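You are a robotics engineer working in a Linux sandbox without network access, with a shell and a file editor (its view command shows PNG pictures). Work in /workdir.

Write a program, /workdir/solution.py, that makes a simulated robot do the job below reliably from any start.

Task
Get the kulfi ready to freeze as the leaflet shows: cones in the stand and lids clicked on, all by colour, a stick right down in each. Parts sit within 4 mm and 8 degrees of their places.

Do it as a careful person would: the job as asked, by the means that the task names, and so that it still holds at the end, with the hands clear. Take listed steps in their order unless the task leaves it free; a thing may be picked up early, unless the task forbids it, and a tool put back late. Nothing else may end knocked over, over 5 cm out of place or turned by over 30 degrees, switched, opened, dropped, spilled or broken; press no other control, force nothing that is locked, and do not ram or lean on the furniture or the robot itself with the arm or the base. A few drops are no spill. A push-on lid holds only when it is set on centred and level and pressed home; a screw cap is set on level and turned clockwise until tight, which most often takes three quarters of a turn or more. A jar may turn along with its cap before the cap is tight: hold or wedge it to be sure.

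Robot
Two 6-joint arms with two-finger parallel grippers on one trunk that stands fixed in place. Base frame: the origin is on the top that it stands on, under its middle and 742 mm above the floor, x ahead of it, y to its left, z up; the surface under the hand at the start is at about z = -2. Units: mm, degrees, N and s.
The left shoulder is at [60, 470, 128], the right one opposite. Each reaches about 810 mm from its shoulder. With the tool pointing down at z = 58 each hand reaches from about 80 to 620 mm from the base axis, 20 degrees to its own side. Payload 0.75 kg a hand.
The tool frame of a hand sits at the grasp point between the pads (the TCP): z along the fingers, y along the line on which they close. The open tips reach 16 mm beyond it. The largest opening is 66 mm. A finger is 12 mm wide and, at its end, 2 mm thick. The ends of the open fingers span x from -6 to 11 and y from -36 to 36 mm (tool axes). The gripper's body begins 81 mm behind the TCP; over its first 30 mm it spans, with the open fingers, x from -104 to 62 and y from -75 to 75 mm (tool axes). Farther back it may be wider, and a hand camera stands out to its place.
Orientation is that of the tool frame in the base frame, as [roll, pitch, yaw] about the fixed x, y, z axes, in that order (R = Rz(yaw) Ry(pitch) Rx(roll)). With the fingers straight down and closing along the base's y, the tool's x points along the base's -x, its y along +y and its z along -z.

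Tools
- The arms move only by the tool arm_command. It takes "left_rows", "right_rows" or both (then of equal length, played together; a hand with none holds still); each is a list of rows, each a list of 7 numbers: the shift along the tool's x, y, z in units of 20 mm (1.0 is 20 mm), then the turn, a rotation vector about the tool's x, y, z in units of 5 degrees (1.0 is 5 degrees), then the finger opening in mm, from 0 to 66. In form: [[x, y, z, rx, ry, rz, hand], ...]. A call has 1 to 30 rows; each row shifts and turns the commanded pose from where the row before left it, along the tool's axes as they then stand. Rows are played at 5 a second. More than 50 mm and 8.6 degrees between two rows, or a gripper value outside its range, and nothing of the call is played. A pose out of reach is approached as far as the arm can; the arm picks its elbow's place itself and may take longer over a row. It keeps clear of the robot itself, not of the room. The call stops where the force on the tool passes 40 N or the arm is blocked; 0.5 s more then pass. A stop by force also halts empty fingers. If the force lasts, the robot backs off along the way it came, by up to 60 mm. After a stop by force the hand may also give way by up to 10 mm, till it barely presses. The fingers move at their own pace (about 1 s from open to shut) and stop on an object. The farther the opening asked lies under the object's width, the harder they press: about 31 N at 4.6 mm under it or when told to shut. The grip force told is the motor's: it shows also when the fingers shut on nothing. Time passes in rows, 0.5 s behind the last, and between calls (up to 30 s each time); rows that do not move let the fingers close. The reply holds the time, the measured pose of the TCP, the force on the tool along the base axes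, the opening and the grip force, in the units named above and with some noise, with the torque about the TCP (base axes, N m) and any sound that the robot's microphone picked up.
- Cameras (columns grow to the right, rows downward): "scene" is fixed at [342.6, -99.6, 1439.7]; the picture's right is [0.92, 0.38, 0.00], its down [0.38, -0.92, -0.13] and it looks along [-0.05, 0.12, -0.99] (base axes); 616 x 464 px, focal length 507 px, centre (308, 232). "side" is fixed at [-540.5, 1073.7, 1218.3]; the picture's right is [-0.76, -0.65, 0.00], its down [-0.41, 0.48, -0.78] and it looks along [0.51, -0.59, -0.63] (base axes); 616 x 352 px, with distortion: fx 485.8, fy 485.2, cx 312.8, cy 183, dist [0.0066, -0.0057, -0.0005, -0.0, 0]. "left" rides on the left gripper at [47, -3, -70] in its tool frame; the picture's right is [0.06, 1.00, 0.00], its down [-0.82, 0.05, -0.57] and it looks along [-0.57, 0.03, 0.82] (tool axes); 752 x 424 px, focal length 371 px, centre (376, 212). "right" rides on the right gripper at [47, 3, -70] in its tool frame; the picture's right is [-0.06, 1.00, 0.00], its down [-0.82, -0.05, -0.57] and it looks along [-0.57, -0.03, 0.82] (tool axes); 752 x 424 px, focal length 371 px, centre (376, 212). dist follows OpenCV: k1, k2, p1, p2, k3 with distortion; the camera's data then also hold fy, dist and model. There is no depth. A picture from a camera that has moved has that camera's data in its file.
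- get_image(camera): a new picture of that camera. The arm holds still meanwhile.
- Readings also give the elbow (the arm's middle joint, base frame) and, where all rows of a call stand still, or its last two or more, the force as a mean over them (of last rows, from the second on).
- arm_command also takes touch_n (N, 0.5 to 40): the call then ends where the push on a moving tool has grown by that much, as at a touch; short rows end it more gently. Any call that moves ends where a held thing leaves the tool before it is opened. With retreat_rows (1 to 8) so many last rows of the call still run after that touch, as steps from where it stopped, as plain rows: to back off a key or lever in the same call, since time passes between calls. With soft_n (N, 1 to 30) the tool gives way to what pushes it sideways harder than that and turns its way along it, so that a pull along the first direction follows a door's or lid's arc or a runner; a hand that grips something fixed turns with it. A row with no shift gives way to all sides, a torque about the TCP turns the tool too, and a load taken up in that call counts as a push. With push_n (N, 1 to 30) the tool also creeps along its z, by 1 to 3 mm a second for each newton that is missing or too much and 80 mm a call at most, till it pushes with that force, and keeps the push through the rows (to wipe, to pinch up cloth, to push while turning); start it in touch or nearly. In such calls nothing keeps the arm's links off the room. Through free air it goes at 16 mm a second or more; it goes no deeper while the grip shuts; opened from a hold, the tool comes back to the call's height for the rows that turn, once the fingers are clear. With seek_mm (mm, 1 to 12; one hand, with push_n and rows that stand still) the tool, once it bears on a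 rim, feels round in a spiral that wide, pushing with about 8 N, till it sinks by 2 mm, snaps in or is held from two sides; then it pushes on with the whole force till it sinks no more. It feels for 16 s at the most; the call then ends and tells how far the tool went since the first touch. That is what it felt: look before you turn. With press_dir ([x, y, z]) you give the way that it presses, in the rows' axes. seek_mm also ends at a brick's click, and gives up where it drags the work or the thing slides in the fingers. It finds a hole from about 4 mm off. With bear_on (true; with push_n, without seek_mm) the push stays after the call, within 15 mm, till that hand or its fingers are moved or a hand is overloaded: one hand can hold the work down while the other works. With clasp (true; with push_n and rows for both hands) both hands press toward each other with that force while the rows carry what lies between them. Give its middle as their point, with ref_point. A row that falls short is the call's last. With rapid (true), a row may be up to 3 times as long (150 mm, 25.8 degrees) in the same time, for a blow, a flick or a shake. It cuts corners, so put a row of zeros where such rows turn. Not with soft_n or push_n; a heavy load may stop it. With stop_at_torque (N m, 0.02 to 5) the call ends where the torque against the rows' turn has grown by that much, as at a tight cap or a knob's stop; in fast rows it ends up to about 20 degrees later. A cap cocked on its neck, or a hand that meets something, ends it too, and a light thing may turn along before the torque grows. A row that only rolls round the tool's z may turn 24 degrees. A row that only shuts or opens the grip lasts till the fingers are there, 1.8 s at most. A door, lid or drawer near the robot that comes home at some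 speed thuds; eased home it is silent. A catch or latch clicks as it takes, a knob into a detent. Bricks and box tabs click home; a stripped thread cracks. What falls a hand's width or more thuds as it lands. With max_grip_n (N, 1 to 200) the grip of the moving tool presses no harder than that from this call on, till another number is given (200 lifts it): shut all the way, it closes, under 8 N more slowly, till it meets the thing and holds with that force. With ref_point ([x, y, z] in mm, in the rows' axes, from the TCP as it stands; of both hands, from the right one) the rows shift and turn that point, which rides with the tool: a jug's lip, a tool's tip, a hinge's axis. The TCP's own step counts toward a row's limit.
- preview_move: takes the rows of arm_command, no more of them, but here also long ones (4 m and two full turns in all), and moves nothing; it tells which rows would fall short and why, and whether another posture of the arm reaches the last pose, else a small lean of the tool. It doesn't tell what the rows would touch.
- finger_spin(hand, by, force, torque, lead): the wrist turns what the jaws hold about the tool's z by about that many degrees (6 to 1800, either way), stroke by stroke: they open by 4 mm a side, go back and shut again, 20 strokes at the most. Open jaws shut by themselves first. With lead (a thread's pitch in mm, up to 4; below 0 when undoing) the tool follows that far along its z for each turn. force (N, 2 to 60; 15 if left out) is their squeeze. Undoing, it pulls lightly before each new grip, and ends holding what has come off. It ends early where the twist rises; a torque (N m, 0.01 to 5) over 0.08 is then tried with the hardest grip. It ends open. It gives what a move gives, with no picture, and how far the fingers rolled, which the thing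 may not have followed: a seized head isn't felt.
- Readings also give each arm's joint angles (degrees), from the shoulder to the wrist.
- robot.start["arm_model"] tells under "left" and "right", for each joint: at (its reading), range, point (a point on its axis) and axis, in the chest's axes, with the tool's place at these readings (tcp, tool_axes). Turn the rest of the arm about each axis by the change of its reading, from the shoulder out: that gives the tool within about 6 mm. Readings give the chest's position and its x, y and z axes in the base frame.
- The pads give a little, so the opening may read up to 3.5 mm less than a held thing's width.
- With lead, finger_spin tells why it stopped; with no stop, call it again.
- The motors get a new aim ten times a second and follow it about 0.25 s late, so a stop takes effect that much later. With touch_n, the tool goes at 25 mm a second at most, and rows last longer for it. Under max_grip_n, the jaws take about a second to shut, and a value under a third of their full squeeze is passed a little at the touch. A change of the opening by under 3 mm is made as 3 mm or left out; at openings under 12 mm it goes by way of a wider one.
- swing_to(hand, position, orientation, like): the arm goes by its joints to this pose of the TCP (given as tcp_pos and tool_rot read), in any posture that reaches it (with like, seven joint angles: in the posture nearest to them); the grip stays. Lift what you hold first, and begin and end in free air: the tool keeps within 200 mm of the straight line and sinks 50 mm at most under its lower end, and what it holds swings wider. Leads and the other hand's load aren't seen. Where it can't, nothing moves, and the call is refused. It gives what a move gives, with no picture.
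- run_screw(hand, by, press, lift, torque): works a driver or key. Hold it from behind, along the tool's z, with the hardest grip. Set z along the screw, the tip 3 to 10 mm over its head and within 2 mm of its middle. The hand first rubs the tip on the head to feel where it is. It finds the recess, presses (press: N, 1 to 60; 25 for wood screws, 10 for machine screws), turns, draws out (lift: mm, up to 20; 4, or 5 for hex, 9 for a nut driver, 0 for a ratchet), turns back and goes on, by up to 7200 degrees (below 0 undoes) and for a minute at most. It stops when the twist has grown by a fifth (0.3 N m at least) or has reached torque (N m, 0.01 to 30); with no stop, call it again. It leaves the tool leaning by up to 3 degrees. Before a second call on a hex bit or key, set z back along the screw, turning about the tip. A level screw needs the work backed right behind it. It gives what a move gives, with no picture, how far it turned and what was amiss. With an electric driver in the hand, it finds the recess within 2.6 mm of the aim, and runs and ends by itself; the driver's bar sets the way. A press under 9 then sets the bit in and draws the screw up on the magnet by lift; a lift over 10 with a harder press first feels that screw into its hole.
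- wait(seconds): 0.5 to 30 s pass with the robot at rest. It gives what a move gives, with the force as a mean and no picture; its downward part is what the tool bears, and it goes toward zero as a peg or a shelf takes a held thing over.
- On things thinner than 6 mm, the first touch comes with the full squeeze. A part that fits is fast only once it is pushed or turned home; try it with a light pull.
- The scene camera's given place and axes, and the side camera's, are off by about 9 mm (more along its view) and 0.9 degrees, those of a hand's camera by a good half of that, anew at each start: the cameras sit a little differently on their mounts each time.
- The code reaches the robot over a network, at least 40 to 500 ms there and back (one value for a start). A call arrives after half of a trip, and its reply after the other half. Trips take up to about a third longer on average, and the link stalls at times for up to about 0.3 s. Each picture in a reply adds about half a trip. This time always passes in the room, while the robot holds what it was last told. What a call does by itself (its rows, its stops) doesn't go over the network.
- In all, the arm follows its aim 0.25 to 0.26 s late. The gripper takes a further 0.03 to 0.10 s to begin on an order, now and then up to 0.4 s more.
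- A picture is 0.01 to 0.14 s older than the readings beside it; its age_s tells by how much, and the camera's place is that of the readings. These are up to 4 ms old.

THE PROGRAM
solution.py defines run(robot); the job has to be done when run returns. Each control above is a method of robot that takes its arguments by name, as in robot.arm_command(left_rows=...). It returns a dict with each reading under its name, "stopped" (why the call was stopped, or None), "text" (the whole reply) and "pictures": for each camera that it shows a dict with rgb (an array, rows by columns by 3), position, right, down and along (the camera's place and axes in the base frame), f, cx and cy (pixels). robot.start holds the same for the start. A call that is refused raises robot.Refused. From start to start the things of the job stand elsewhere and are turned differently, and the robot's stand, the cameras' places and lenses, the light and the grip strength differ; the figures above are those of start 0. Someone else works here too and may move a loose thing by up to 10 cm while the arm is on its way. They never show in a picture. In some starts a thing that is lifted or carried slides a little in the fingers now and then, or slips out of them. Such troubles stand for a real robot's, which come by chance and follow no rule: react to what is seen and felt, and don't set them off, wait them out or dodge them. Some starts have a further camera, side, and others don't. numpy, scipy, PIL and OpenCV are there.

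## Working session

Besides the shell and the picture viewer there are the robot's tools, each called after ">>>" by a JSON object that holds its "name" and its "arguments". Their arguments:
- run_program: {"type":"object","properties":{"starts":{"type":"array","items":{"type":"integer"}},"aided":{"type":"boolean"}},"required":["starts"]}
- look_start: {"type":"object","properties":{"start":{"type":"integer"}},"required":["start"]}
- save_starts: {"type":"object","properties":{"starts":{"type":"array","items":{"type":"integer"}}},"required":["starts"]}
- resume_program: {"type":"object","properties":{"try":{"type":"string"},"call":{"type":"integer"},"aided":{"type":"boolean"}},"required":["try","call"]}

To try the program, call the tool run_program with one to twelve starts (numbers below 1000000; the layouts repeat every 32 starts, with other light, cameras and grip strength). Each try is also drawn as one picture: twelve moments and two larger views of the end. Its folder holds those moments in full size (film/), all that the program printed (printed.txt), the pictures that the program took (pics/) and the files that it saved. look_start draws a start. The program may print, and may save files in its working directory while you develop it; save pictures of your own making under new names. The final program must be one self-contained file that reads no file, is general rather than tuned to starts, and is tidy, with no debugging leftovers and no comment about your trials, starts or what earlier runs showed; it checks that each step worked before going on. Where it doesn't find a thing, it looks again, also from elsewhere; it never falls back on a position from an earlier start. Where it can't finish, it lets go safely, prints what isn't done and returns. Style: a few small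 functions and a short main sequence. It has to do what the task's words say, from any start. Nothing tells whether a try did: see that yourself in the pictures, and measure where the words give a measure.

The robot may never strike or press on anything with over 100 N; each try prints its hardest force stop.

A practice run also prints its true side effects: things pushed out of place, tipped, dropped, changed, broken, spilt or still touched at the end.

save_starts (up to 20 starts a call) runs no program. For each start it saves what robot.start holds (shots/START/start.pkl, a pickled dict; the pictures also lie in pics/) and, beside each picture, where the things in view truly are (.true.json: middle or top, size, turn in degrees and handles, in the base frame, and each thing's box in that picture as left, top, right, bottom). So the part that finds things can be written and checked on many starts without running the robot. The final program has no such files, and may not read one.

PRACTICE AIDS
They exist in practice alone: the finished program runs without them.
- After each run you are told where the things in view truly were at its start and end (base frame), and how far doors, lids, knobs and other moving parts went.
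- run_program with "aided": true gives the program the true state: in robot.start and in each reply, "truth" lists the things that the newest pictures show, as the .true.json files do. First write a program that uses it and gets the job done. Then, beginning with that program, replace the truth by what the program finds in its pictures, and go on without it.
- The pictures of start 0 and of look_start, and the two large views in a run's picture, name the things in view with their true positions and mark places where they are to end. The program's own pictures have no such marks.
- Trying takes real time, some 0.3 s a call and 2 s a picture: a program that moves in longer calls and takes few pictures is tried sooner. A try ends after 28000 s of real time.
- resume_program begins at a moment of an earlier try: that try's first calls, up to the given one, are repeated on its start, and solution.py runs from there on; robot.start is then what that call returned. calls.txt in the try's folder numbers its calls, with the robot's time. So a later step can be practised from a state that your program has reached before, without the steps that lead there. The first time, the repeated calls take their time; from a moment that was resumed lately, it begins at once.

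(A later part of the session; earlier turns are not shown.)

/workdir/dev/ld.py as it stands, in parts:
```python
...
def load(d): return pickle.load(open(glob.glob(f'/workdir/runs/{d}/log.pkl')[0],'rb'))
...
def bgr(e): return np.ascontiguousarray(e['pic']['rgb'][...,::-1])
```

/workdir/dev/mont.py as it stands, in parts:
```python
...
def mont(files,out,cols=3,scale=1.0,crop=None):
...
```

```bash
cd /workdir; ls; ls dev src runs; cat src/a_geo.py; cat src/b_vis.py
```

```text
dev
pics
runs
shots
solution.py
src
start0
dev:
a1.py
a2.py
cal0.py
cal1.py
e1.py
e2.py
e3.py
e4.py
kin.py
ld.py
mont.py
mounts.py
off.py
pnp.pkl
pnp0.py
rob.py
truth.py
views.pkl
vis0.py

runs:
002_start1
004_start0
005_start0
005_start1
006_start0
006_start3
006_start5
007_start1
007_start10
007_start19
007_start21
007_start3
007_start7
008_start0

src:
a_geo.py
b_vis.py
"""Kulfi job: cones into the stand, lids clicked on, a stick down in each, all by colour."""
from dataclasses import dataclass

import cv2
import numpy as np
from scipy.spatial.transform import Rotation

# ---------------------------------------------------------------- geometry (mm, degrees)

X, Y, Z = np.eye(3)
inv = np.linalg.inv


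def norm(v):
    return np.linalg.norm(v, axis=-1)


def unit(v):
    return v / np.maximum(norm(v), 1e-9)[..., None]


def shift(p):
    """Pose (or stack of poses) that moves by p."""
    p = np.asarray(p, float)
    pose = np.tile(np.eye(4), p.shape[:-1] + (1, 1))
    pose[..., :3, 3] = p
    return pose


def turn(axis, angle):
    """Pose (or stack of poses) that turns about axis 0, 1 or 2."""
    a, i, j = np.radians(angle), (axis + 1) % 3, (axis + 2) % 3
    pose = np.tile(np.eye(4), np.shape(a) + (1, 1))
    pose[..., i, i] = pose[..., j, j] = np.cos(a)
    pose[..., j, i], pose[..., i, j] = np.sin(a), -np.sin(a)
    return pose


def to_pose(step):
    """Pose of a shift and a rotation vector."""
    step = np.array(step, float)
    pose = shift(step[..., :3])
    pose[..., :3, :3] = Rotation.from_rotvec(step[..., 3:], degrees=True).as_matrix()
    return pose


def to_step(pose):
    spin = Rotation.from_matrix(pose[..., :3, :3]).as_rotvec(degrees=True)
    return np.concatenate([pose[..., :3, 3], spin], -1)


def apply(pose, points):
    points = np.asarray(points, float)
    if points.ndim == 1:
        return pose[..., :3, :3] @ points + pose[..., :3, 3]
    return points @ np.swapaxes(pose[..., :3, :3], -1, -2) + pose[..., None, :3, 3]


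def along(axis, origin):
    """Pose with its z on the axis and its y level."""
    z = unit(axis)
    return shift(origin) @ turn(2, heading(z)) @ turn(1, np.degrees(np.arccos(np.clip(z[..., 2], -1, 1))))


def heading(v):
    return np.degrees(np.arctan2(v[..., 1], v[..., 0]))


def lean(pose):
    return np.degrees(np.arccos(np.clip(pose[..., 2, 2], -1, 1)))


def grid(*axes):
    return [a.ravel() for a in np.meshgrid(*axes, indexing="ij")]


# ---------------------------------------------------------------- arm model

LOW = np.array([-175, -104, 22, -175, 12, -175.0])
HIGH = np.array([175, 70, 160, 175, 126, 175.0])
UPPER_ARM, CRANK, FOREARM, HAND = 305.85, 11.23, 300.0, 199.75
FRICTION = np.array([0.13, 1.0, 0.25, 0.13, 0.25, 0.1])  # a joint stops so far short of its command
DROOP = np.array([0, 0.5, 0.55, 0, 0, 0])
# Expected size of an arm's errors: camera mount, joint zeros, footing, give under gravity.
ERROR_SIZE = np.r_[6, 6, 6, 0.4, 0.4, 0.4, 2, 1.5, 1.5, 3, 3, 3, 4, 4, 3, 0.4, 0.4, 0.05, 0.3, 0.5, 0.5]


def forward(q):
    """Elbow, wrist and tool poses, seen from the shoulder."""
    q = np.moveaxis(q, -1, 0)
    elbow = turn(2, q[0]) @ turn(1, q[1] + CRANK) @ shift(UPPER_ARM * Z)
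    wrist = elbow @ turn(1, q[2] - CRANK) @ shift(FOREARM * Z)
    return elbow, wrist, wrist @ turn(2, q[3]) @ turn(1, q[4]) @ turn(2, q[5]) @ shift(HAND * Z)


def inverse(tool):
    """Joint angles for tool poses seen from the shoulder; out of reach, the elbow is under its limit."""
    wrist = apply(tool, -HAND * Z)
    cos = np.clip((norm(wrist) ** 2 - UPPER_ARM ** 2 - FOREARM ** 2) / (2 * UPPER_ARM * FOREARM), -1, 1)
    bend = np.arccos(cos)
    upper = np.arctan2(norm(wrist[..., :2]), wrist[..., 2]) - np.arctan2(FOREARM * np.sin(bend), UPPER_ARM + FOREARM * cos)
    m = turn(1, -np.degrees(upper + bend)) @ turn(2, -heading(wrist)) @ tool
    q = [np.radians(heading(wrist)), upper, bend, np.arctan2(m[..., 1, 2], m[..., 0, 2]),
         np.arccos(np.clip(m[..., 2, 2], -1, 1)), np.arctan2(m[..., 2, 1], -m[..., 2, 0])]
    return np.degrees(np.stack(q, -1)) + [0, -CRANK, CRANK, 0, 0, 0]


def joint_error(q, errors):
    """How far the links truly stand from the motors' readings."""
    a = np.radians(np.moveaxis(q, -1, 0))
    sin, cos = np.sin(a[1] + a[2]), np.cos(a[1] + a[2])
    elbow = 3.5 * sin + 0.7 * (cos * np.cos(a[3]) * np.sin(a[4]) + sin * np.cos(a[4]))
    load = [0 * sin, elbow + 5.9 * np.sin(a[1] + 0.2) - 5, elbow - 3.5, -0.7 * sin * np.sin(a[3]) * np.sin(a[4]),
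            0.7 * (cos * np.sin(a[4]) + sin * np.cos(a[3]) * np.cos(a[4])), 0 * sin]
    return errors[6:12] + np.stack(load, -1) * np.r_[0, errors[17:], 0]


# ---------------------------------------------------------------- the parts

HUES = {"blue": -138, "pink": -22, "green": 122, "brown": 19, "orange": 24}
HOLES = dict(zip(HUES, np.array([[-77.5, 32.4, 0], [-38.75, -32.4, 0], [0, 32.4, 0], [38.75, -32.4, 0], [77.5, 32.4, 0]])))
STAND_SIZE = np.array([230, 150, 54.0])
# Turned parts as (radius, height, whether the face that begins here has the part's colour).
PROFILES = {
    "ring": [(40, -1.2, 0), (24.9, -1.2, 1), (24.9, 0, 1), (19, 0, 0)],
    "cone": [(0, 0, 0), (12, 0, 0), (17.8, 61, 1), (18.6, 69, 0), (20.2, 85, 0), (4.5, 85, 0)],
    "lid": [(0, 0, 1), (24.3, 0, 1), (24.3, 14, 1), (6.5, 14, 1), (6.5, 22, 1), (4.5, 22, 1), (4.5, 14, 0)],
    "stick": [(0, 0, 0), (2, 0.8, 0), (3, 3, 0), (3, 132, 0), (2, 134.2, 0), (0, 135, 0)],
}


def outline(kind, eye, count=48):
    """Edge points of a part seen from eye: places, directions, and the side (+-1 or 0) that alone is coloured."""
    r, z, paint = np.array(PROFILES[kind], float).T
    a = np.arctan2(eye[1], eye[0]) + (np.arange(count) + 0.5) * 2 * np.pi / count
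    out = np.c_[np.cos(a), np.sin(a), 0 * a]
    dr, dz = np.diff(r), np.diff(z)
    facing = dz[:, None] * (out @ eye - r[:-1, None]) - (dr * (eye[2] - z[:-1]))[:, None] > 0
    edges = []
    for i in range(1, len(r) - 1):
        convex = dr[i - 1] * dz[i] - dz[i - 1] * dr[i] > 0
        seen = facing[i - 1] | facing[i] if convex else facing[i - 1] & facing[i]
        seen &= np.arange(count) % (1 if r[i] > 10 else 2 if r[i] > 3 else 6) == 0
        side = paint[i] * facing[i] - paint[i - 1] * facing[i - 1]
        edges.append(np.c_[r[i] * out + z[i] * Z, np.cross(Z, out), side][seen])
    for i in np.flatnonzero(dz > 5):
        cos = (r[i] + dr[i] / dz[i] * (eye[2] - z[i])) / max(norm(eye[:2]), 1e-6)
        for sign in (-1, 1) if abs(cos) < 1 else ():
            b = np.arctan2(eye[1], eye[0]) + sign * np.arccos(cos)
            ends = np.outer(r[i:i + 2], [np.cos(b), np.sin(b), 0]) + np.outer(z[i:i + 2], Z)
            points = np.linspace(*ends, int(dz[i] / 3) + 2)[1:-1]
            edges.append([[*p, *unit(ends[1] - ends[0]), sign * paint[i]] for p in points])
    return np.concatenate(edges)


# ---------------------------------------------------------------- pictures

OPPONENT = np.float32([[0.25, 0.25, 0.25], [1, -0.5, -0.5], [0, 0.866, -0.866]])


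def tint(colour):
    a = np.radians(HUES.get(colour, 35))
    return np.array([0, np.cos(a), np.sin(a)])


def sample(image, pixels, border=np.nan):
    flat = np.float32(pixels).reshape(-1, pixels.shape[-2], 2)
    values = cv2.remap(image, flat, None, cv2.INTER_LINEAR, borderValue=(border,) * 3)
    return values.reshape(pixels.shape[:-1] + image.shape[2:])


class View:
    """A hand camera's picture in brightness and two colour axes, with the fingers blanked."""

    def __init__(self, picture, camera, tool, opening):
        self.rgb, self.camera, self.eye = picture["rgb"], camera, camera[:3, 3]
        self.f, self.centre = picture["f"], np.array([picture["cx"], picture["cy"]]) - 0.5
        self.image = cv2.GaussianBlur(np.float32(self.rgb), (0, 0), 0.7) @ OPPONENT.T
        dark = np.uint8(cv2.blur(self.rgb, (3, 3)).max(2) < 75)
        fingers = np.zeros_like(dark)
        for side in (-1, 1):
            corners = [[x, side * (opening / 2 + y), z] for z, wide, thick in ((19, 9, 6), (-25, 15, 30), (-45, 18, 48))
                       for x in (-wide, wide) for y in (-3, thick)]
            cv2.fillConvexPoly(fingers, cv2.convexHull(np.int32(self.project(apply(tool, corners)))), 1)
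        self.image[cv2.dilate(fingers & dark, np.ones((5, 5), np.uint8)) > 0] = np.nan

    def project(self, points):
        local = (points - self.eye) @ self.camera[:3, :3]
        return local[..., :2] / np.maximum(local[..., 2:], 1) * self.f + self.centre

    def ray(self, pixels):
        flat = (pixels - self.centre) / self.f
        return unit(flat @ self.camera[:3, :2].T + self.camera[:3, 2])

    def at_height(self, pixels, z):
        ray = self.ray(pixels)
        return self.eye + ray * (z - self.eye[2]) / np.minimum(ray[..., 2:], -1e-3)
```

```bash
cd /workdir; cat dev/kin.py dev/rob.py dev/vis0.py dev/pnp0.py dev/off.py dev/ld.py dev/mont.py
```

```text
import numpy as np, pickle, time
from scipy.spatial.transform import Rotation as Ro
np.set_printoptions(precision=2,suppress=True,linewidth=200)
SHOULDER={'left':np.array([60.,470,128]),'right':np.array([60.,-470,128])}
SIGN={'left':np.array([-1,1,1,-1,1,-1.]),'right':np.ones(6)}
LO=np.array([-175,-104,2,-175,-105,-175.]);HI=np.array([175,70,178,175,126,175.])
UP=np.array([59.55,0,300.]);FORE=300.;HAND=199.75
def Rz(a):
    c,s=np.cos(np.radians(a)),np.sin(np.radians(a));return np.array([[c,-s,0],[s,c,0],[0,0,1.]])
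def Ry(a):
    c,s=np.cos(np.radians(a)),np.sin(np.radians(a));return np.array([[c,0,s],[0,1.,0],[-s,0,c]])
def pose(R,p):
    T=np.eye(4);T[:3,:3]=R;T[:3,3]=p;return T
def chain(h,q):
    R1=Rz(q[0]);R2=R1@Ry(q[1]);R3=R2@Ry(q[2]);R4=R3@Rz(q[3]);R5=R4@Ry(q[4]);R6=R5@Rz(q[5])
    s=SHOULDER[h];e=s+R2@UP;w=e+R3[:,2]*FORE
    return pose(R6,w+R6[:,2]*HAND),np.array([s,s,e,w,w,w]),np.array([R1[:,2],R1[:,1],R1[:,1],R3[:,2],R4[:,1],R5[:,2]])
def fk(h,q): return chain(h,q)[0]
def ik(h,T,near=None):
    w=T[:3,3]-T[:3,2]*HAND-SHOULDER[h]
    q1=np.degrees(np.arctan2(w[1],w[0]));d=np.linalg.norm(w);U=np.linalg.norm(UP);o=np.degrees(np.arctan2(UP[0],UP[2]))
    c=(d*d-U*U-FORE**2)/(2*U*FORE)
    if c>1: return None
    b=np.arccos(c)
    q2=np.degrees(np.arctan2(np.hypot(w[0],w[1]),w[2])-np.arctan2(FORE*np.sin(b),U+FORE*c))-o
    q3=np.degrees(b)+o
    M=(Rz(q1)@Ry(q2+q3)).T@T[:3,:3]
    return np.array([q1,q2,q3,*np.degrees([np.arctan2(M[1,2],M[0,2]),np.arccos(M[2,2]),np.arctan2(M[2,1],-M[2,0])])])
def read_pose(r,h): return pose(Ro.from_euler('xyz',r[h+'_tool_rot'],degrees=True).as_matrix(),r[h+'_tcp_pos'])
def read_q(r,h): return np.delete(r[h+'_joint angles'],2)*SIGN[h]
def read_tau(r,h):
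    T,P,A=chain(h,read_q(r,h));F=np.array(r[h+'_force']);M=np.array(r[h+'_wrist_torque'])
    return (A*(np.cross((T[:3,3]-P)/1000,F)+M)).sum(1)
def tool(p,az,tilt):
    """az: heading of tool x (camera side); tilt>0: camera side up."""
    return pose(Rz(az)@Ry(-tilt)@np.diag([1.,-1,-1]),p)
def rows_of(Ts,g):
    out=[]
    for A,B in zip(Ts,Ts[1:]):
        D=np.linalg.inv(A)@B
        out.append([*(D[:3,3]/20),*(Ro.from_matrix(D[:3,:3]).as_rotvec(degrees=True)/5),g])
    return [[float(x) for x in r] for r in out]
def joint_rows(h,qa,qb,g,mm=35,deg=7):
    Ts=[fk(h,qa+(qb-qa)*s) for s in np.linspace(0,1,21)]
    r=np.array(rows_of(Ts,g))
    n=int(np.ceil(20*max(np.linalg.norm(r[:,:3],axis=1).max()*20/mm,np.linalg.norm(r[:,3:6],axis=1).max()*5/deg,1e-6)))
    return rows_of([fk(h,qa+(qb-qa)*s) for s in np.linspace(0,1,n+1)],g)
LOG=[]
class Arm:
    def __init__(s,robot,h):
        s.robot=robot;s.h=h;s.r=robot.start;s.qc=ik(h,read_pose(s.r,h));s.g=66
    def send(s,rows,**kw):
        for i in range(0,len(rows),30):
            s.r=s.robot.arm_command(**{s.h+'_rows':rows[i:i+30]},**kw)
            if s.r['stopped']: print('STOP',s.r['stopped']);break
        LOG.append(dict(kind='move',h=s.h,qc=s.qc.copy(),rows=rows,kw=kw,r={k:v for k,v in s.r.items() if k not in('pictures',)}))
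        return s.r
    def go(s,q,g=None,mm=35,deg=7,**kw):
        if g is not None: s.g=g
        rows=joint_rows(s.h,s.qc,np.array(q,float),s.g,mm,deg);s.qc=np.array(q,float)
        return s.send(rows,**kw)
    def grip(s,g,**kw):
        s.g=g;return s.send([[0,0,0,0,0,0,g]],**kw)
    @property
    def q(s): return ik(s.h,read_pose(s.r,s.h))
    @property
    def T(s): return read_pose(s.r,s.h)
    def shot(s,tag='',cam=None):
        cam=cam or s.h
        r=s.robot.get_image(camera=cam)
        LOG.append(dict(kind='shot',h=s.h,cam=cam,tag=tag,pic=r['pictures'][cam],truth=r.get('truth'),text=r['text'],r={k:v for k,v in s.r.items() if k not in('truth','pictures')}))
        return r
PARK=np.array([0,-50,115,0,100,0.])
def ok(q,m=4): return q is not None and (q>LO+m).all() and (q<HI-m).all() and q[2]>25
from kin import *
from ld import *
from scipy.optimize import least_squares
from scipy.ndimage import map_coordinates
def camT(p):
    U,_,V=np.linalg.svd(np.c_[p['right'],p['down'],p['along']]);return pose(U@V,p['position'])
def proj(T,p,P):
    c=(P-T[:3,3])@T[:3,:3];return c[...,:2]/c[...,2:]*p['f']+[p['cx']-.5,p['cy']-.5]
def ray(T,p,u): 
    u=np.asarray(u,float);return np.concatenate([(u-[p['cx']-.5,p['cy']-.5])/p['f'],np.ones(u.shape[:-1]+(1,))],-1)@T[:3,:3].T
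def onz(T,p,u,z):
    d=ray(T,p,u);return T[:3,3]+d*((z-T[2,3])/d[...,2:])
def ex(x): return pose(Ro.from_rotvec(x[3:],degrees=True).as_matrix(),x[:3])
def lg(T): return np.r_[T[:3,3],Ro.from_matrix(T[:3,:3]).as_rotvec(degrees=True)]
def rings(rgb):
    f=cv2.GaussianBlur(rgb,(0,0),.8).astype(np.float32);mx=f.max(2);s=(mx-f.min(2))/(mx+25)
    out=[]
    for th in (.3,.2,.4,.14):
        cs,hi=cv2.findContours((s>th).astype(np.uint8),cv2.RETR_CCOMP,cv2.CHAIN_APPROX_NONE)
        for c,h in zip(cs,hi[0]):
            if h[3]>=0 or h[2]<0 or len(c)<70: continue
            e=cv2.fitEllipse(c);d=(c[:,0]-e[0])@Rz(e[2])[:2,:2]/(np.array(e[1])/2)
            if np.abs(np.linalg.norm(d,axis=1)-1).max()>.07: continue
            m=np.zeros(s.shape,np.uint8);cv2.drawContours(m,[c],0,1,-1);fill=(s[m>0]>th).mean()
            if not .25<fill<.7 or any(np.hypot(*np.subtract(e[0],o[0][0]))<10 for o in out): continue
            out.append((e,np.median(f[(m>0)&(s>th)],0),c[:,0]))
    return out
if __name__=='__main__':
    for d in ['006_start0','006_start3']:
      for e in shots(d,'stand'):
        p=e['pic'];R=rings(p['rgb'])
        if len(R)==5:
            st=[t for t in e['truth'] if t['name']=='kulfi stand'][0]
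            T=camT(p);P=np.array([onz(T,p,r[0][0],st['foot_top_z'][1]) for r in R])
            P=((P-st['centre'])@Rz(st['yaw']))[:,:2];o=np.argsort(P[:,0])
            print(e['h'],P.mean(0).round(),(P[o]-P.mean(0)).round().ravel(),np.mean([np.linalg.norm(onz(T,p,r[2],st['foot_top_z'][1])-onz(T,p,r[0][0],st['foot_top_z'][1]),axis=1).mean() for r in R]).round(1))
from vis0 import *
import sys
NAMES=['blue','pink','green','brown','orange']
def holes(s=75,d=62.6): return np.array([[-s,d/2,0],[-s/2,-d/2,0],[0,d/2,0],[s/2,-d/2,0],[s,d/2,0]])
def hue(c): return np.degrees(np.arctan2(np.sqrt(3)*(c[1]-c[2]),2*c[0]-c[1]-c[2]))
HUE=np.array([-138,-22,122,21,26.])
def chroma(rgb,h):
    a=np.radians(h);return rgb.astype(np.float32)@np.float32([np.cos(a),np.cos(a-2.094),np.cos(a+2.094)])
ang=np.linspace(0,2*np.pi,60,endpoint=False);CIR=np.c_[np.cos(ang),np.sin(ang),0*ang]
def model(T,s=75,d=62.6,R=24.1,th=1.2):
    P=holes(s,d)[:,None]+R*CIR
    near=((T[:3,3]-P)*CIR).sum(-1)>0
    P[...,2]-=th*near
    return P
def edges(p,T,L):
    U=proj(T,p,model(T));tg=np.roll(U,-1,1)-np.roll(U,1,1);N=np.stack([tg[...,1],-tg[...,0]],-1);N/=np.linalg.norm(N,axis=-1,keepdims=True)
    N*=np.sign((N*(U-U.mean(1,keepdims=True))).sum(-1,keepdims=True))
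    t=np.arange(-L,L+.1,.5);E=np.zeros_like(U);W=np.zeros(U.shape[:2],bool)
    gray=p['rgb'].max(2).astype(np.float32)
    for k in range(5):
        ch=cv2.GaussianBlur(chroma(p['rgb'],HUE[k]),(0,0),.8)
        S=U[k][:,None]+N[k][:,None]*t[:,None]
        v=map_coordinates(ch,[S[...,1],S[...,0]],order=1,cval=np.nan);g=v[:,:-2]-v[:,2:]
        good=np.isfinite(g).all(1);g=np.nan_to_num(g);i=g[:,1:-1].argmax(1)+1;r=np.arange(len(g))
        a,b,c=g[r,i-1],g[r,i],g[r,i+1];o=t[i+1]+.25*(a-c)/np.minimum(a-2*b+c,-1e-6)
        E[k]=U[k]+N[k]*np.clip(o,-L,L)[:,None]
        O=E[k]+4*N[k]
        W[k]=good&(b>6)&(b>=a)&(b>=c)&(map_coordinates(gray,[O[:,1],O[:,0]],order=1)>70)
    return E,N,W
def pnp(e):
    p=e['pic'];st=[t for t in e['truth'] if t['name']=='kulfi stand']
    if not st: return
    st=st[0];S=pose(Rz(st['yaw']),[*st['centre'][:2],st['foot_top_z'][1]])
    T0=np.linalg.inv(S)@camT(p);obs=[]
    for el,col,c in rings(p['rgb']):
        d=np.linalg.norm(onz(T0,p,el[0],0)-holes(),axis=1);dh=np.abs(hue(col)-HUE)
        if dh[3]<15: dh[3 if col[0]>215 else 4]=99
        k=np.argmin(d+1000*(dh>18))
        if d[k]<90 and dh[k]<18: obs.append((k,c[::4]))
    if len({k for k,c in obs})<2: return
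    f=lambda x:np.concatenate([np.linalg.norm(onz(T0@ex(x),p,c,-1)-holes()[k],axis=1)-23.5 for k,c in obs]+[x/[30,30,30,4,4,4]])
    T=T0@ex(least_squares(f,np.zeros(6)).x)
    for L in (7,4,3):
        E,N,W=edges(p,T,L);M=model(T)
        if W.sum()<130: return
        r=least_squares(lambda x:((proj(T@ex(x),p,M)-E)*N).sum(-1)[W],np.zeros(6),loss='soft_l1',f_scale=.3);T=T@ex(r.x)
    return dict(T=T,S=S,E=E,N=N,W=W,res=np.median(np.abs(r.fun)),e=e,H=r.jac.T@r.jac)
if __name__=='__main__':
    out={}
    for d in sys.argv[1:]:
        out[d]=[]
        for e in shots(d,'stand'):
            o=pnp(e)
            if o and o["res"]<.35:
                out[d].append(o)
                if d==sys.argv[1]:
                    Tt=o['S']@o['T'];Tn=camT(e['pic'])
                    print(e['h'],read_q(e['r'],e['h']).round(),o['W'].sum(),round(o['res'],2),(Tt[:3,3]-Tn[:3,3]).round(1),lg(Tt@np.linalg.inv(Tn))[3:].round(1))
        print(d,len(out[d]))
    O=sum(out.values(),[])[::3]
    def f(x):
        return np.concatenate([((proj(o['T']@ex(x[4+6*i:10+6*i]),dict(o['e']['pic'],f=x[3]),model(o['T'],75,*x[:3]))-o['E'])*o['N']).sum(-1)[o['W']] for i,o in enumerate(O)])
    r=least_squares(f,np.r_[64,23.5,2,370.8,np.zeros(6*len(O))],loss='soft_l1',f_scale=.3,max_nfev=15);print(r.x[:4],np.median(np.abs(r.fun)))
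    for v in out.values():
        for o in v: o['e']['pic'].pop('rgb')
    pickle.dump(out,open('pnp.pkl','wb'))
"""offline helpers: calibrate old-format logs with the old PnP so pictures get true poses"""
import sys;sys.path.insert(0,'/workdir/dev')
import pnp0,kin,pickle
from ld import *
exec(open('/workdir/src/a_geo.py').read())
def calib(d,h):
    S=[e for e in shots(d) if e['cam']==h]
    X0=to_pose(np.mean([to_step(inv(kin.read_pose(e['r'],h))@pnp0.camT(e['pic'])) for e in S],0))
    def tool(q,x): return shift(kin.SHOULDER[h])@to_pose(np.r_[x[12:17],0])@forward(q+joint_error(q,x))[2]
    O=[o for o in (pnp0.pnp(e) for e in S if e['tag']=='stand') if o and o['res']<.35]
    if len(O)<6: return []
    Q=np.array([kin.ik(h,kin.read_pose(o['e']['r'],h)) for o in O]);C=[]
    for o in O:
        T=o['T'].copy();T[:3,3]*=1.0335;C.append(o['S']@T)
    W=np.array([np.linalg.cholesky(inv(inv(o['H'])+np.diag([.2,.2,.2,.05,.05,.05])**2)).T for o in O])
    f=lambda x:np.einsum('nij,nj->ni',W,to_step(inv(C)@tool(Q,x*ERROR_SIZE)@X0@to_pose((x*ERROR_SIZE)[:6])))
    x=np.zeros(21)
    for it in range(9):
        r=f(x);w=np.repeat(1/(1+(r**2).sum(1)/20),6)
        J=np.array([(f(x+dx)-r).ravel()/1e-3 for dx in np.eye(len(x))*1e-3]).T
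        x-=np.linalg.solve(J.T*w@J+np.eye(len(x)),J.T*w@r.ravel()+x)
    print(d,h,len(O),norm(f(x)).round(1),(x*ERROR_SIZE).round(1)[:17]);x*=ERROR_SIZE
    for e in S:
        e['tool']=tool(kin.ik(h,kin.read_pose(e['r'],h)),x);e['camera']=e['tool']@X0@to_pose(x[:6]);e['opening']=e['r'][h+'_grip_width'];e['run']=d
    return S
if __name__=='__main__':
    A=[]
    for d in ['006_start0','006_start3','006_start5']+[f'007_start{s}' for s in (1,3,7,10,19,21)]:
        tr=list({(t['name'],tuple(np.round(np.array(t['centre'])/1))):t for e in shots(d) for t in e['truth']}.values())
        for h in('left','right'):
            for e in calib(d,h): e['truth']=tr;A.append(e)
    pickle.dump(A,open('/workdir/dev/views.pkl','wb'));print(len(A))
import pickle,glob,cv2,numpy as np
from mont import mont
def load(d): return pickle.load(open(glob.glob(f'/workdir/runs/{d}/log.pkl')[0],'rb'))
def shots(d,tag=None): return [e for e in load(d) if e['kind']=='shot' and (tag is None or e['tag'].startswith(tag))]
def bgr(e): return np.ascontiguousarray(e['pic']['rgb'][...,::-1])
import sys,cv2,numpy as np
def mont(files,out,cols=3,scale=1.0,crop=None):
    ims=[cv2.imread(f) if isinstance(f,str) else f for f in files]
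    if crop: ims=[i[crop[1]:crop[3],crop[0]:crop[2]] for i in ims]
    ims=[cv2.resize(i,None,fx=scale,fy=scale,interpolation=cv2.INTER_CUBIC if scale>1 else cv2.INTER_AREA) for i in ims]
    h=max(i.shape[0] for i in ims);w=max(i.shape[1] for i in ims)
    rows=(len(ims)+cols-1)//cols
    M=np.zeros((rows*h,cols*w,3),np.uint8)
    for k,i in enumerate(ims):
        M[k//cols*h:k//cols*h+i.shape[0],k%cols*w:k%cols*w+i.shape[1]]=i
    cv2.imwrite(out,M)
if __name__=='__main__':
    mont(sys.argv[4:],sys.argv[1],int(sys.argv[2]),float(sys.argv[3]))
```

View /workdir/start0/pics/000_scene.png

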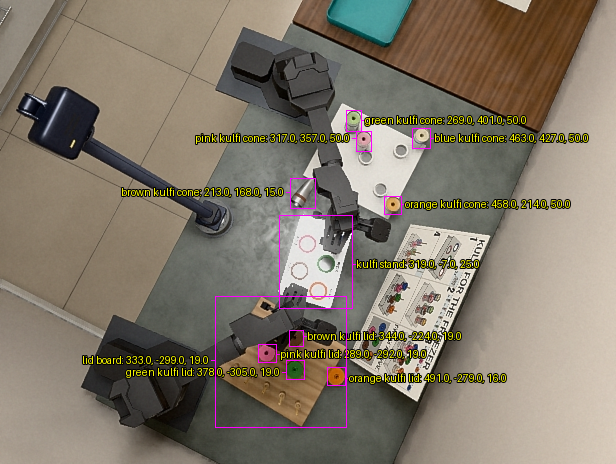

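```bash
cd /workdir; cat dev/e3.py; ls runs/007_start1 runs/007_start1/film; cat shots/0/pics/*scene*.true.json | head -80; cd dev; python -c "
import pickle,collections
A=pickle.load(open('views.pkl','rb'))
print(collections.Counter((e['run'],e['h'],e['tag'].split()[0]) for e in A))
print(collections.Counter((e['tag']) for e in A))
"
```

```text
def viewq(h,P,dist,az,tilt,lean=20):
    T=tool([0,0,0],az,tilt);a=np.radians(lean)
    T[:3,3]=P-T[:3,:3]@(np.array([47,0,-70])+dist*np.array([-np.sin(a),0,np.cos(a)]))
    return ik(h,T)
def safe_go(a,q,z=190):
    h=a.h
    def up(q):
        q=q.copy()
        while fk(h,q)[2,3]<z: q+=[0,-2,0,0,2*np.cos(np.radians(q[3])),0]
        return np.clip(q,LO+3,HI-3)
    qa,qb=up(a.qc),up(q);rows=[];q0=a.qc
    for w in (qa,up((qa+qb)/2),qb,q):
        rows+=joint_rows(h,q0,w,a.g);q0=w
    a.qc=q.copy();a.send(rows+[[0,0,0,0,0,0,a.g]])
def run(robot):
  try:
    rng=np.random.default_rng(int(robot.start['left_tcp_pos'][0]*10))
    A={h:Arm(robot,h) for h in('left','right')}
    for h,a in A.items():
        a.qc=ik(h,tool(a.T[:3,3]+[0,0,6],180,0));a.go(PARK)
    tr={(t['name'],tuple(t['centre'])):t for t in a.shot('scene','scene')['truth']+robot.start['truth']}.values()
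    st=np.array([t for t in tr if t['name']=='kulfi stand'][0]['centre'])+[0,0,27]
    for h,a in A.items():
        s=1 if h=='left' else -1
        back=lambda P:np.degrees(np.arctan2(*(SHOULDER[h]-P)[1::-1]))
        for P in ([400,380],[230,340],[180,180],[420,180],[320,0]):
            P=np.array([P[0],P[1]*s,20.]);q=viewq(h,P,380,back(P),8,25)
            if ok(q): safe_go(a,q);a.shot('survey')
            else: print('no',P,q)
        qs=[]
        for az in np.linspace(-165,165,12):
          for _ in range(300):
            T=tool([0,0,0],back(st)+az+rng.uniform(-15,15),rng.uniform(-30,45));T[:3,:3]=T[:3,:3]@Ro.from_euler('x',rng.uniform(-25,25),degrees=True).as_matrix()
            v=np.array([47,0,-70])+rng.uniform(210,330)*np.array([-.38,0,.92])
            T[:3,3]=st-T[:3,:3]@v
            q=ik(h,T)
            if ok(q) and T[2,3]>170 and T[0,3]<430 and q[4]>25: qs.append(q);break
        for q in qs: safe_go(a,q,170);a.shot('stand')
        n=0
        for t in tr:
            kind=t['name'].split()[-1]
            if kind not in (('cone',) if h=='left' else ('lid','stick')): continue
            n+=1
            if n>8: break
            for _ in range(100):
                P=np.array(t['centre']);P[2]=t['foot_top_z'][1]+rng.uniform(55,80) if kind!='lid' else rng.uniform(100,115)
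                q=ik(h,tool(P,back(P)+rng.uniform(-120,120),rng.uniform(-15,25) if kind!='lid' else rng.uniform(-8,5)))
                if ok(q): safe_go(a,q);a.shot('near '+t['name']);break
        safe_go(a,PARK)
  finally:
    pickle.dump(LOG,open('log.pkl','wb'))
runs/007_start1:
calls.txt
film
film.png
log.pkl
pics
printed.txt
solution.py

runs/007_start1/film:
00_0s.png
01_8s.png
02_26s.png
03_38s.png
04_58s.png
05_71s.png
06_94s.png
07_105s.png
08_128s.png
09_146s.png
10_173s.png
11_184s.png
{"time_s": 0.0, "things": [{"name": "kulfi stand", "centre": [319.0, -7.0, 25.0], "size": [230.0, 150.0, 54.0], "yaw": -84.0, "tilt": 0, "foot_top_z": [-2.0, 52.0], "box": [279, 215, 352, 308]}, {"name": "blue kulfi cone", "centre": [463.0, 427.0, 50.0], "size": [41.0, 39.0, 85.0], "yaw": 85.0, "tilt": 0, "foot_top_z": [8.0, 93.0], "box": [412, 128, 430, 148]}, {"name": "kulfi stick", "centre": [224.0, -359.0, 75.0], "size": [6.0, 6.0, 135.0], "yaw": -98.0, "tilt": 0, "foot_top_z": [8.0, 143.0]}, {"name": "green kulfi cone", "centre": [269.0, 401.0, 50.0], "size": [41.0, 39.0, 85.0], "yaw": -96.0, "tilt": 0, "foot_top_z": [8.0, 93.0], "box": [346, 110, 361, 131]}, {"name": "kulfi stick", "centre": [273.0, -366.0, 75.0], "size": [6.0, 6.0, 135.0], "yaw": -98.0, "tilt": 0, "foot_top_z": [8.0, 143.0]}, {"name": "orange kulfi cone", "centre": [458.0, 214.0, 50.0], "size": [41.0, 39.0, 85.0], "yaw": -154.0, "tilt": 0, "foot_top_z": [8.0, 93.0], "box": [384, 196, 401, 214]}, {"name": "kulfi stick", "centre": [323.0, -373.0, 75.0], "size": [6.0, 6.0, 135.0], "yaw": -98.0, "tilt": 0, "foot_top_z": [8.0, 143.0]}, {"name": "pink kulfi cone", "centre": [317.0, 357.0, 50.0], "size": [41.0, 39.0, 85.0], "yaw": -177.0, "tilt": 0, "foot_top_z": [8.0, 93.0], "box": [356, 131, 371, 151]}, {"name":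 "kulfi stick", "centre": [372.0, -380.0, 75.0], "size": [6.0, 6.0, 135.0], "yaw": -98.0, "tilt": 0, "foot_top_z": [8.0, 143.0]}, {"name": "brown kulfi cone", "centre": [213.0, 168.0, 15.0], "size": [41.0, 39.0, 85.0], "yaw": 6.0, "tilt": 84, "foot_top_z": [-15.0, 44.0], "box": [290, 178, 315, 208]}, {"name": "blue kulfi lid", "centre": [225.0, -242.0, 19.0], "size": [49.0, 49.0, 22.0], "yaw": 168.0, "tilt": 0, "foot_top_z": [8.0, 30.0]}, {"name": "green kulfi lid", "centre": [378.0, -305.0, 19.0], "size": [49.0, 49.0, 22.0], "yaw": -98.0, "tilt": 0, "foot_top_z": [8.0, 30.0], "box": [286, 360, 304, 379]}, {"name": "orange kulfi lid", "centre": [491.0, -279.0, 16.0], "size": [49.0, 49.0, 22.0], "yaw": 83.0, "tilt": 17, "foot_top_z": [-2.0, 34.0], "box": [327, 367, 345, 385]}, {"name": "pink kulfi lid", "centre": [289.0, -292.0, 19.0], "size": [49.0, 49.0, 22.0], "yaw": -98.0, "tilt": 0, "foot_top_z": [8.0, 30.0], "box": [258, 344, 276, 362]}, {"name": "brown kulfi lid", "centre": [344.0, -224.0, 19.0], "size": [49.0, 49.0, 22.0], "yaw": -98.0, "tilt": 0, "foot_top_z": [8.0, 30.0], "box": [289, 330, 303, 346]}, {"name": "lid board", "centre": [333.0, -299.0, 19.0], "size": [250.0, 280.0, 42.0], "yaw": -98.0, "tilt": 0, "foot_top_z": [-2.0, 40.0], "box": [215, 296, 346, 427]}]}Counter({('006_start0', 'left', 'stand'): 26, ('006_start0', 'right', 'stand'): 26, ('006_start3', 'left', 'stand'): 26, ('006_start3', 'right', 'stand'): 26, ('006_start5', 'left', 'stand'): 26, ('006_start5', 'right', 'stand'): 26, ('007_start1', 'left', 'stand'): 12, ('007_start1', 'right', 'stand'): 12, ('007_start3', 'left', 'stand'): 12, ('007_start3', 'right', 'stand'): 12, ('007_start7', 'left', 'stand'): 12, ('007_start7', 'right', 'stand'): 12, ('007_start10', 'left', 'stand'): 12, ('007_start10',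 'right', 'stand'): 12, ('007_start19', 'left', 'stand'): 12, ('007_start19', 'right', 'stand'): 12, ('007_start21', 'left', 'stand'): 12, ('007_start21', 'right', 'stand'): 12, ('007_start1', 'right', 'near'): 8, ('007_start3', 'right', 'near'): 8, ('007_start7', 'right', 'near'): 8, ('007_start10', 'right', 'near'): 8, ('007_start19', 'right', 'near'): 8, ('007_start21', 'right', 'near'): 8, ('007_start1', 'left', 'near'): 5, ('007_start3', 'left', 'near'): 5, ('007_start7', 'left', 'near'): 5, ('007_start10', 'left', 'near'): 5, ('007_start19', 'left', 'near'): 5, ('007_start21', 'left', 'near'): 5, ('006_start0', 'left', 'grip'): 4, ('006_start0', 'right', 'grip'): 4, ('006_start3', 'left', 'grip'): 4, ('006_start3', 'right', 'grip'): 4, ('006_start5', 'left', 'grip'): 4, ('006_start5', 'right', 'grip'): 4, ('007_start1', 'left', 'survey'): 4, ('007_start1', 'right', 'survey'): 4, ('007_start3', 'left', 'survey'): 4, ('007_start3', 'right', 'survey'): 4, ('007_start7', 'left', 'survey'): 4, ('007_start7', 'right', 'survey'): 4, ('007_start10', 'left', 'survey'): 4, ('007_start10', 'right', 'survey'): 4, ('007_start19', 'left', 'survey'): 4, ('007_start19', 'right', 'survey'): 4, ('007_start21', 'left', 'survey'): 4, ('007_start21', 'right', 'survey'): 4})
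Counter({'stand': 300, 'survey': 48, 'near kulfi stick': 30, 'grip': 24, 'near blue kulfi cone': 6, 'near green kulfi cone': 6, 'near orange kulfi cone': 6, 'near pink kulfi cone': 6, 'near brown kulfi cone': 6, 'near blue kulfi lid': 6, 'near green kulfi lid': 6, 'near orange kulfi lid': 6})
```

```bash
cd /workdir/dev; cat > t1.py <<'E'
import pickle,cv2,numpy as np
from ld import *
A=pickle.load(open('views.pkl','rb'))
# split for quick loading
import os;os.makedirs('vw',exist_ok=True)
for run in {e['run'] for e in A}:
    pickle.dump([e for e in A if e['run']==run],open(f'vw/{run}.pkl','wb'))
B=[e for e in A if e['run']=='007_start3' and e['tag'].startswith('near')]
mont([bgr(e) for e in B[:10]],'/tmp/m.png',2,0.9)
E
python t1.py
```

```text
(no output)
```

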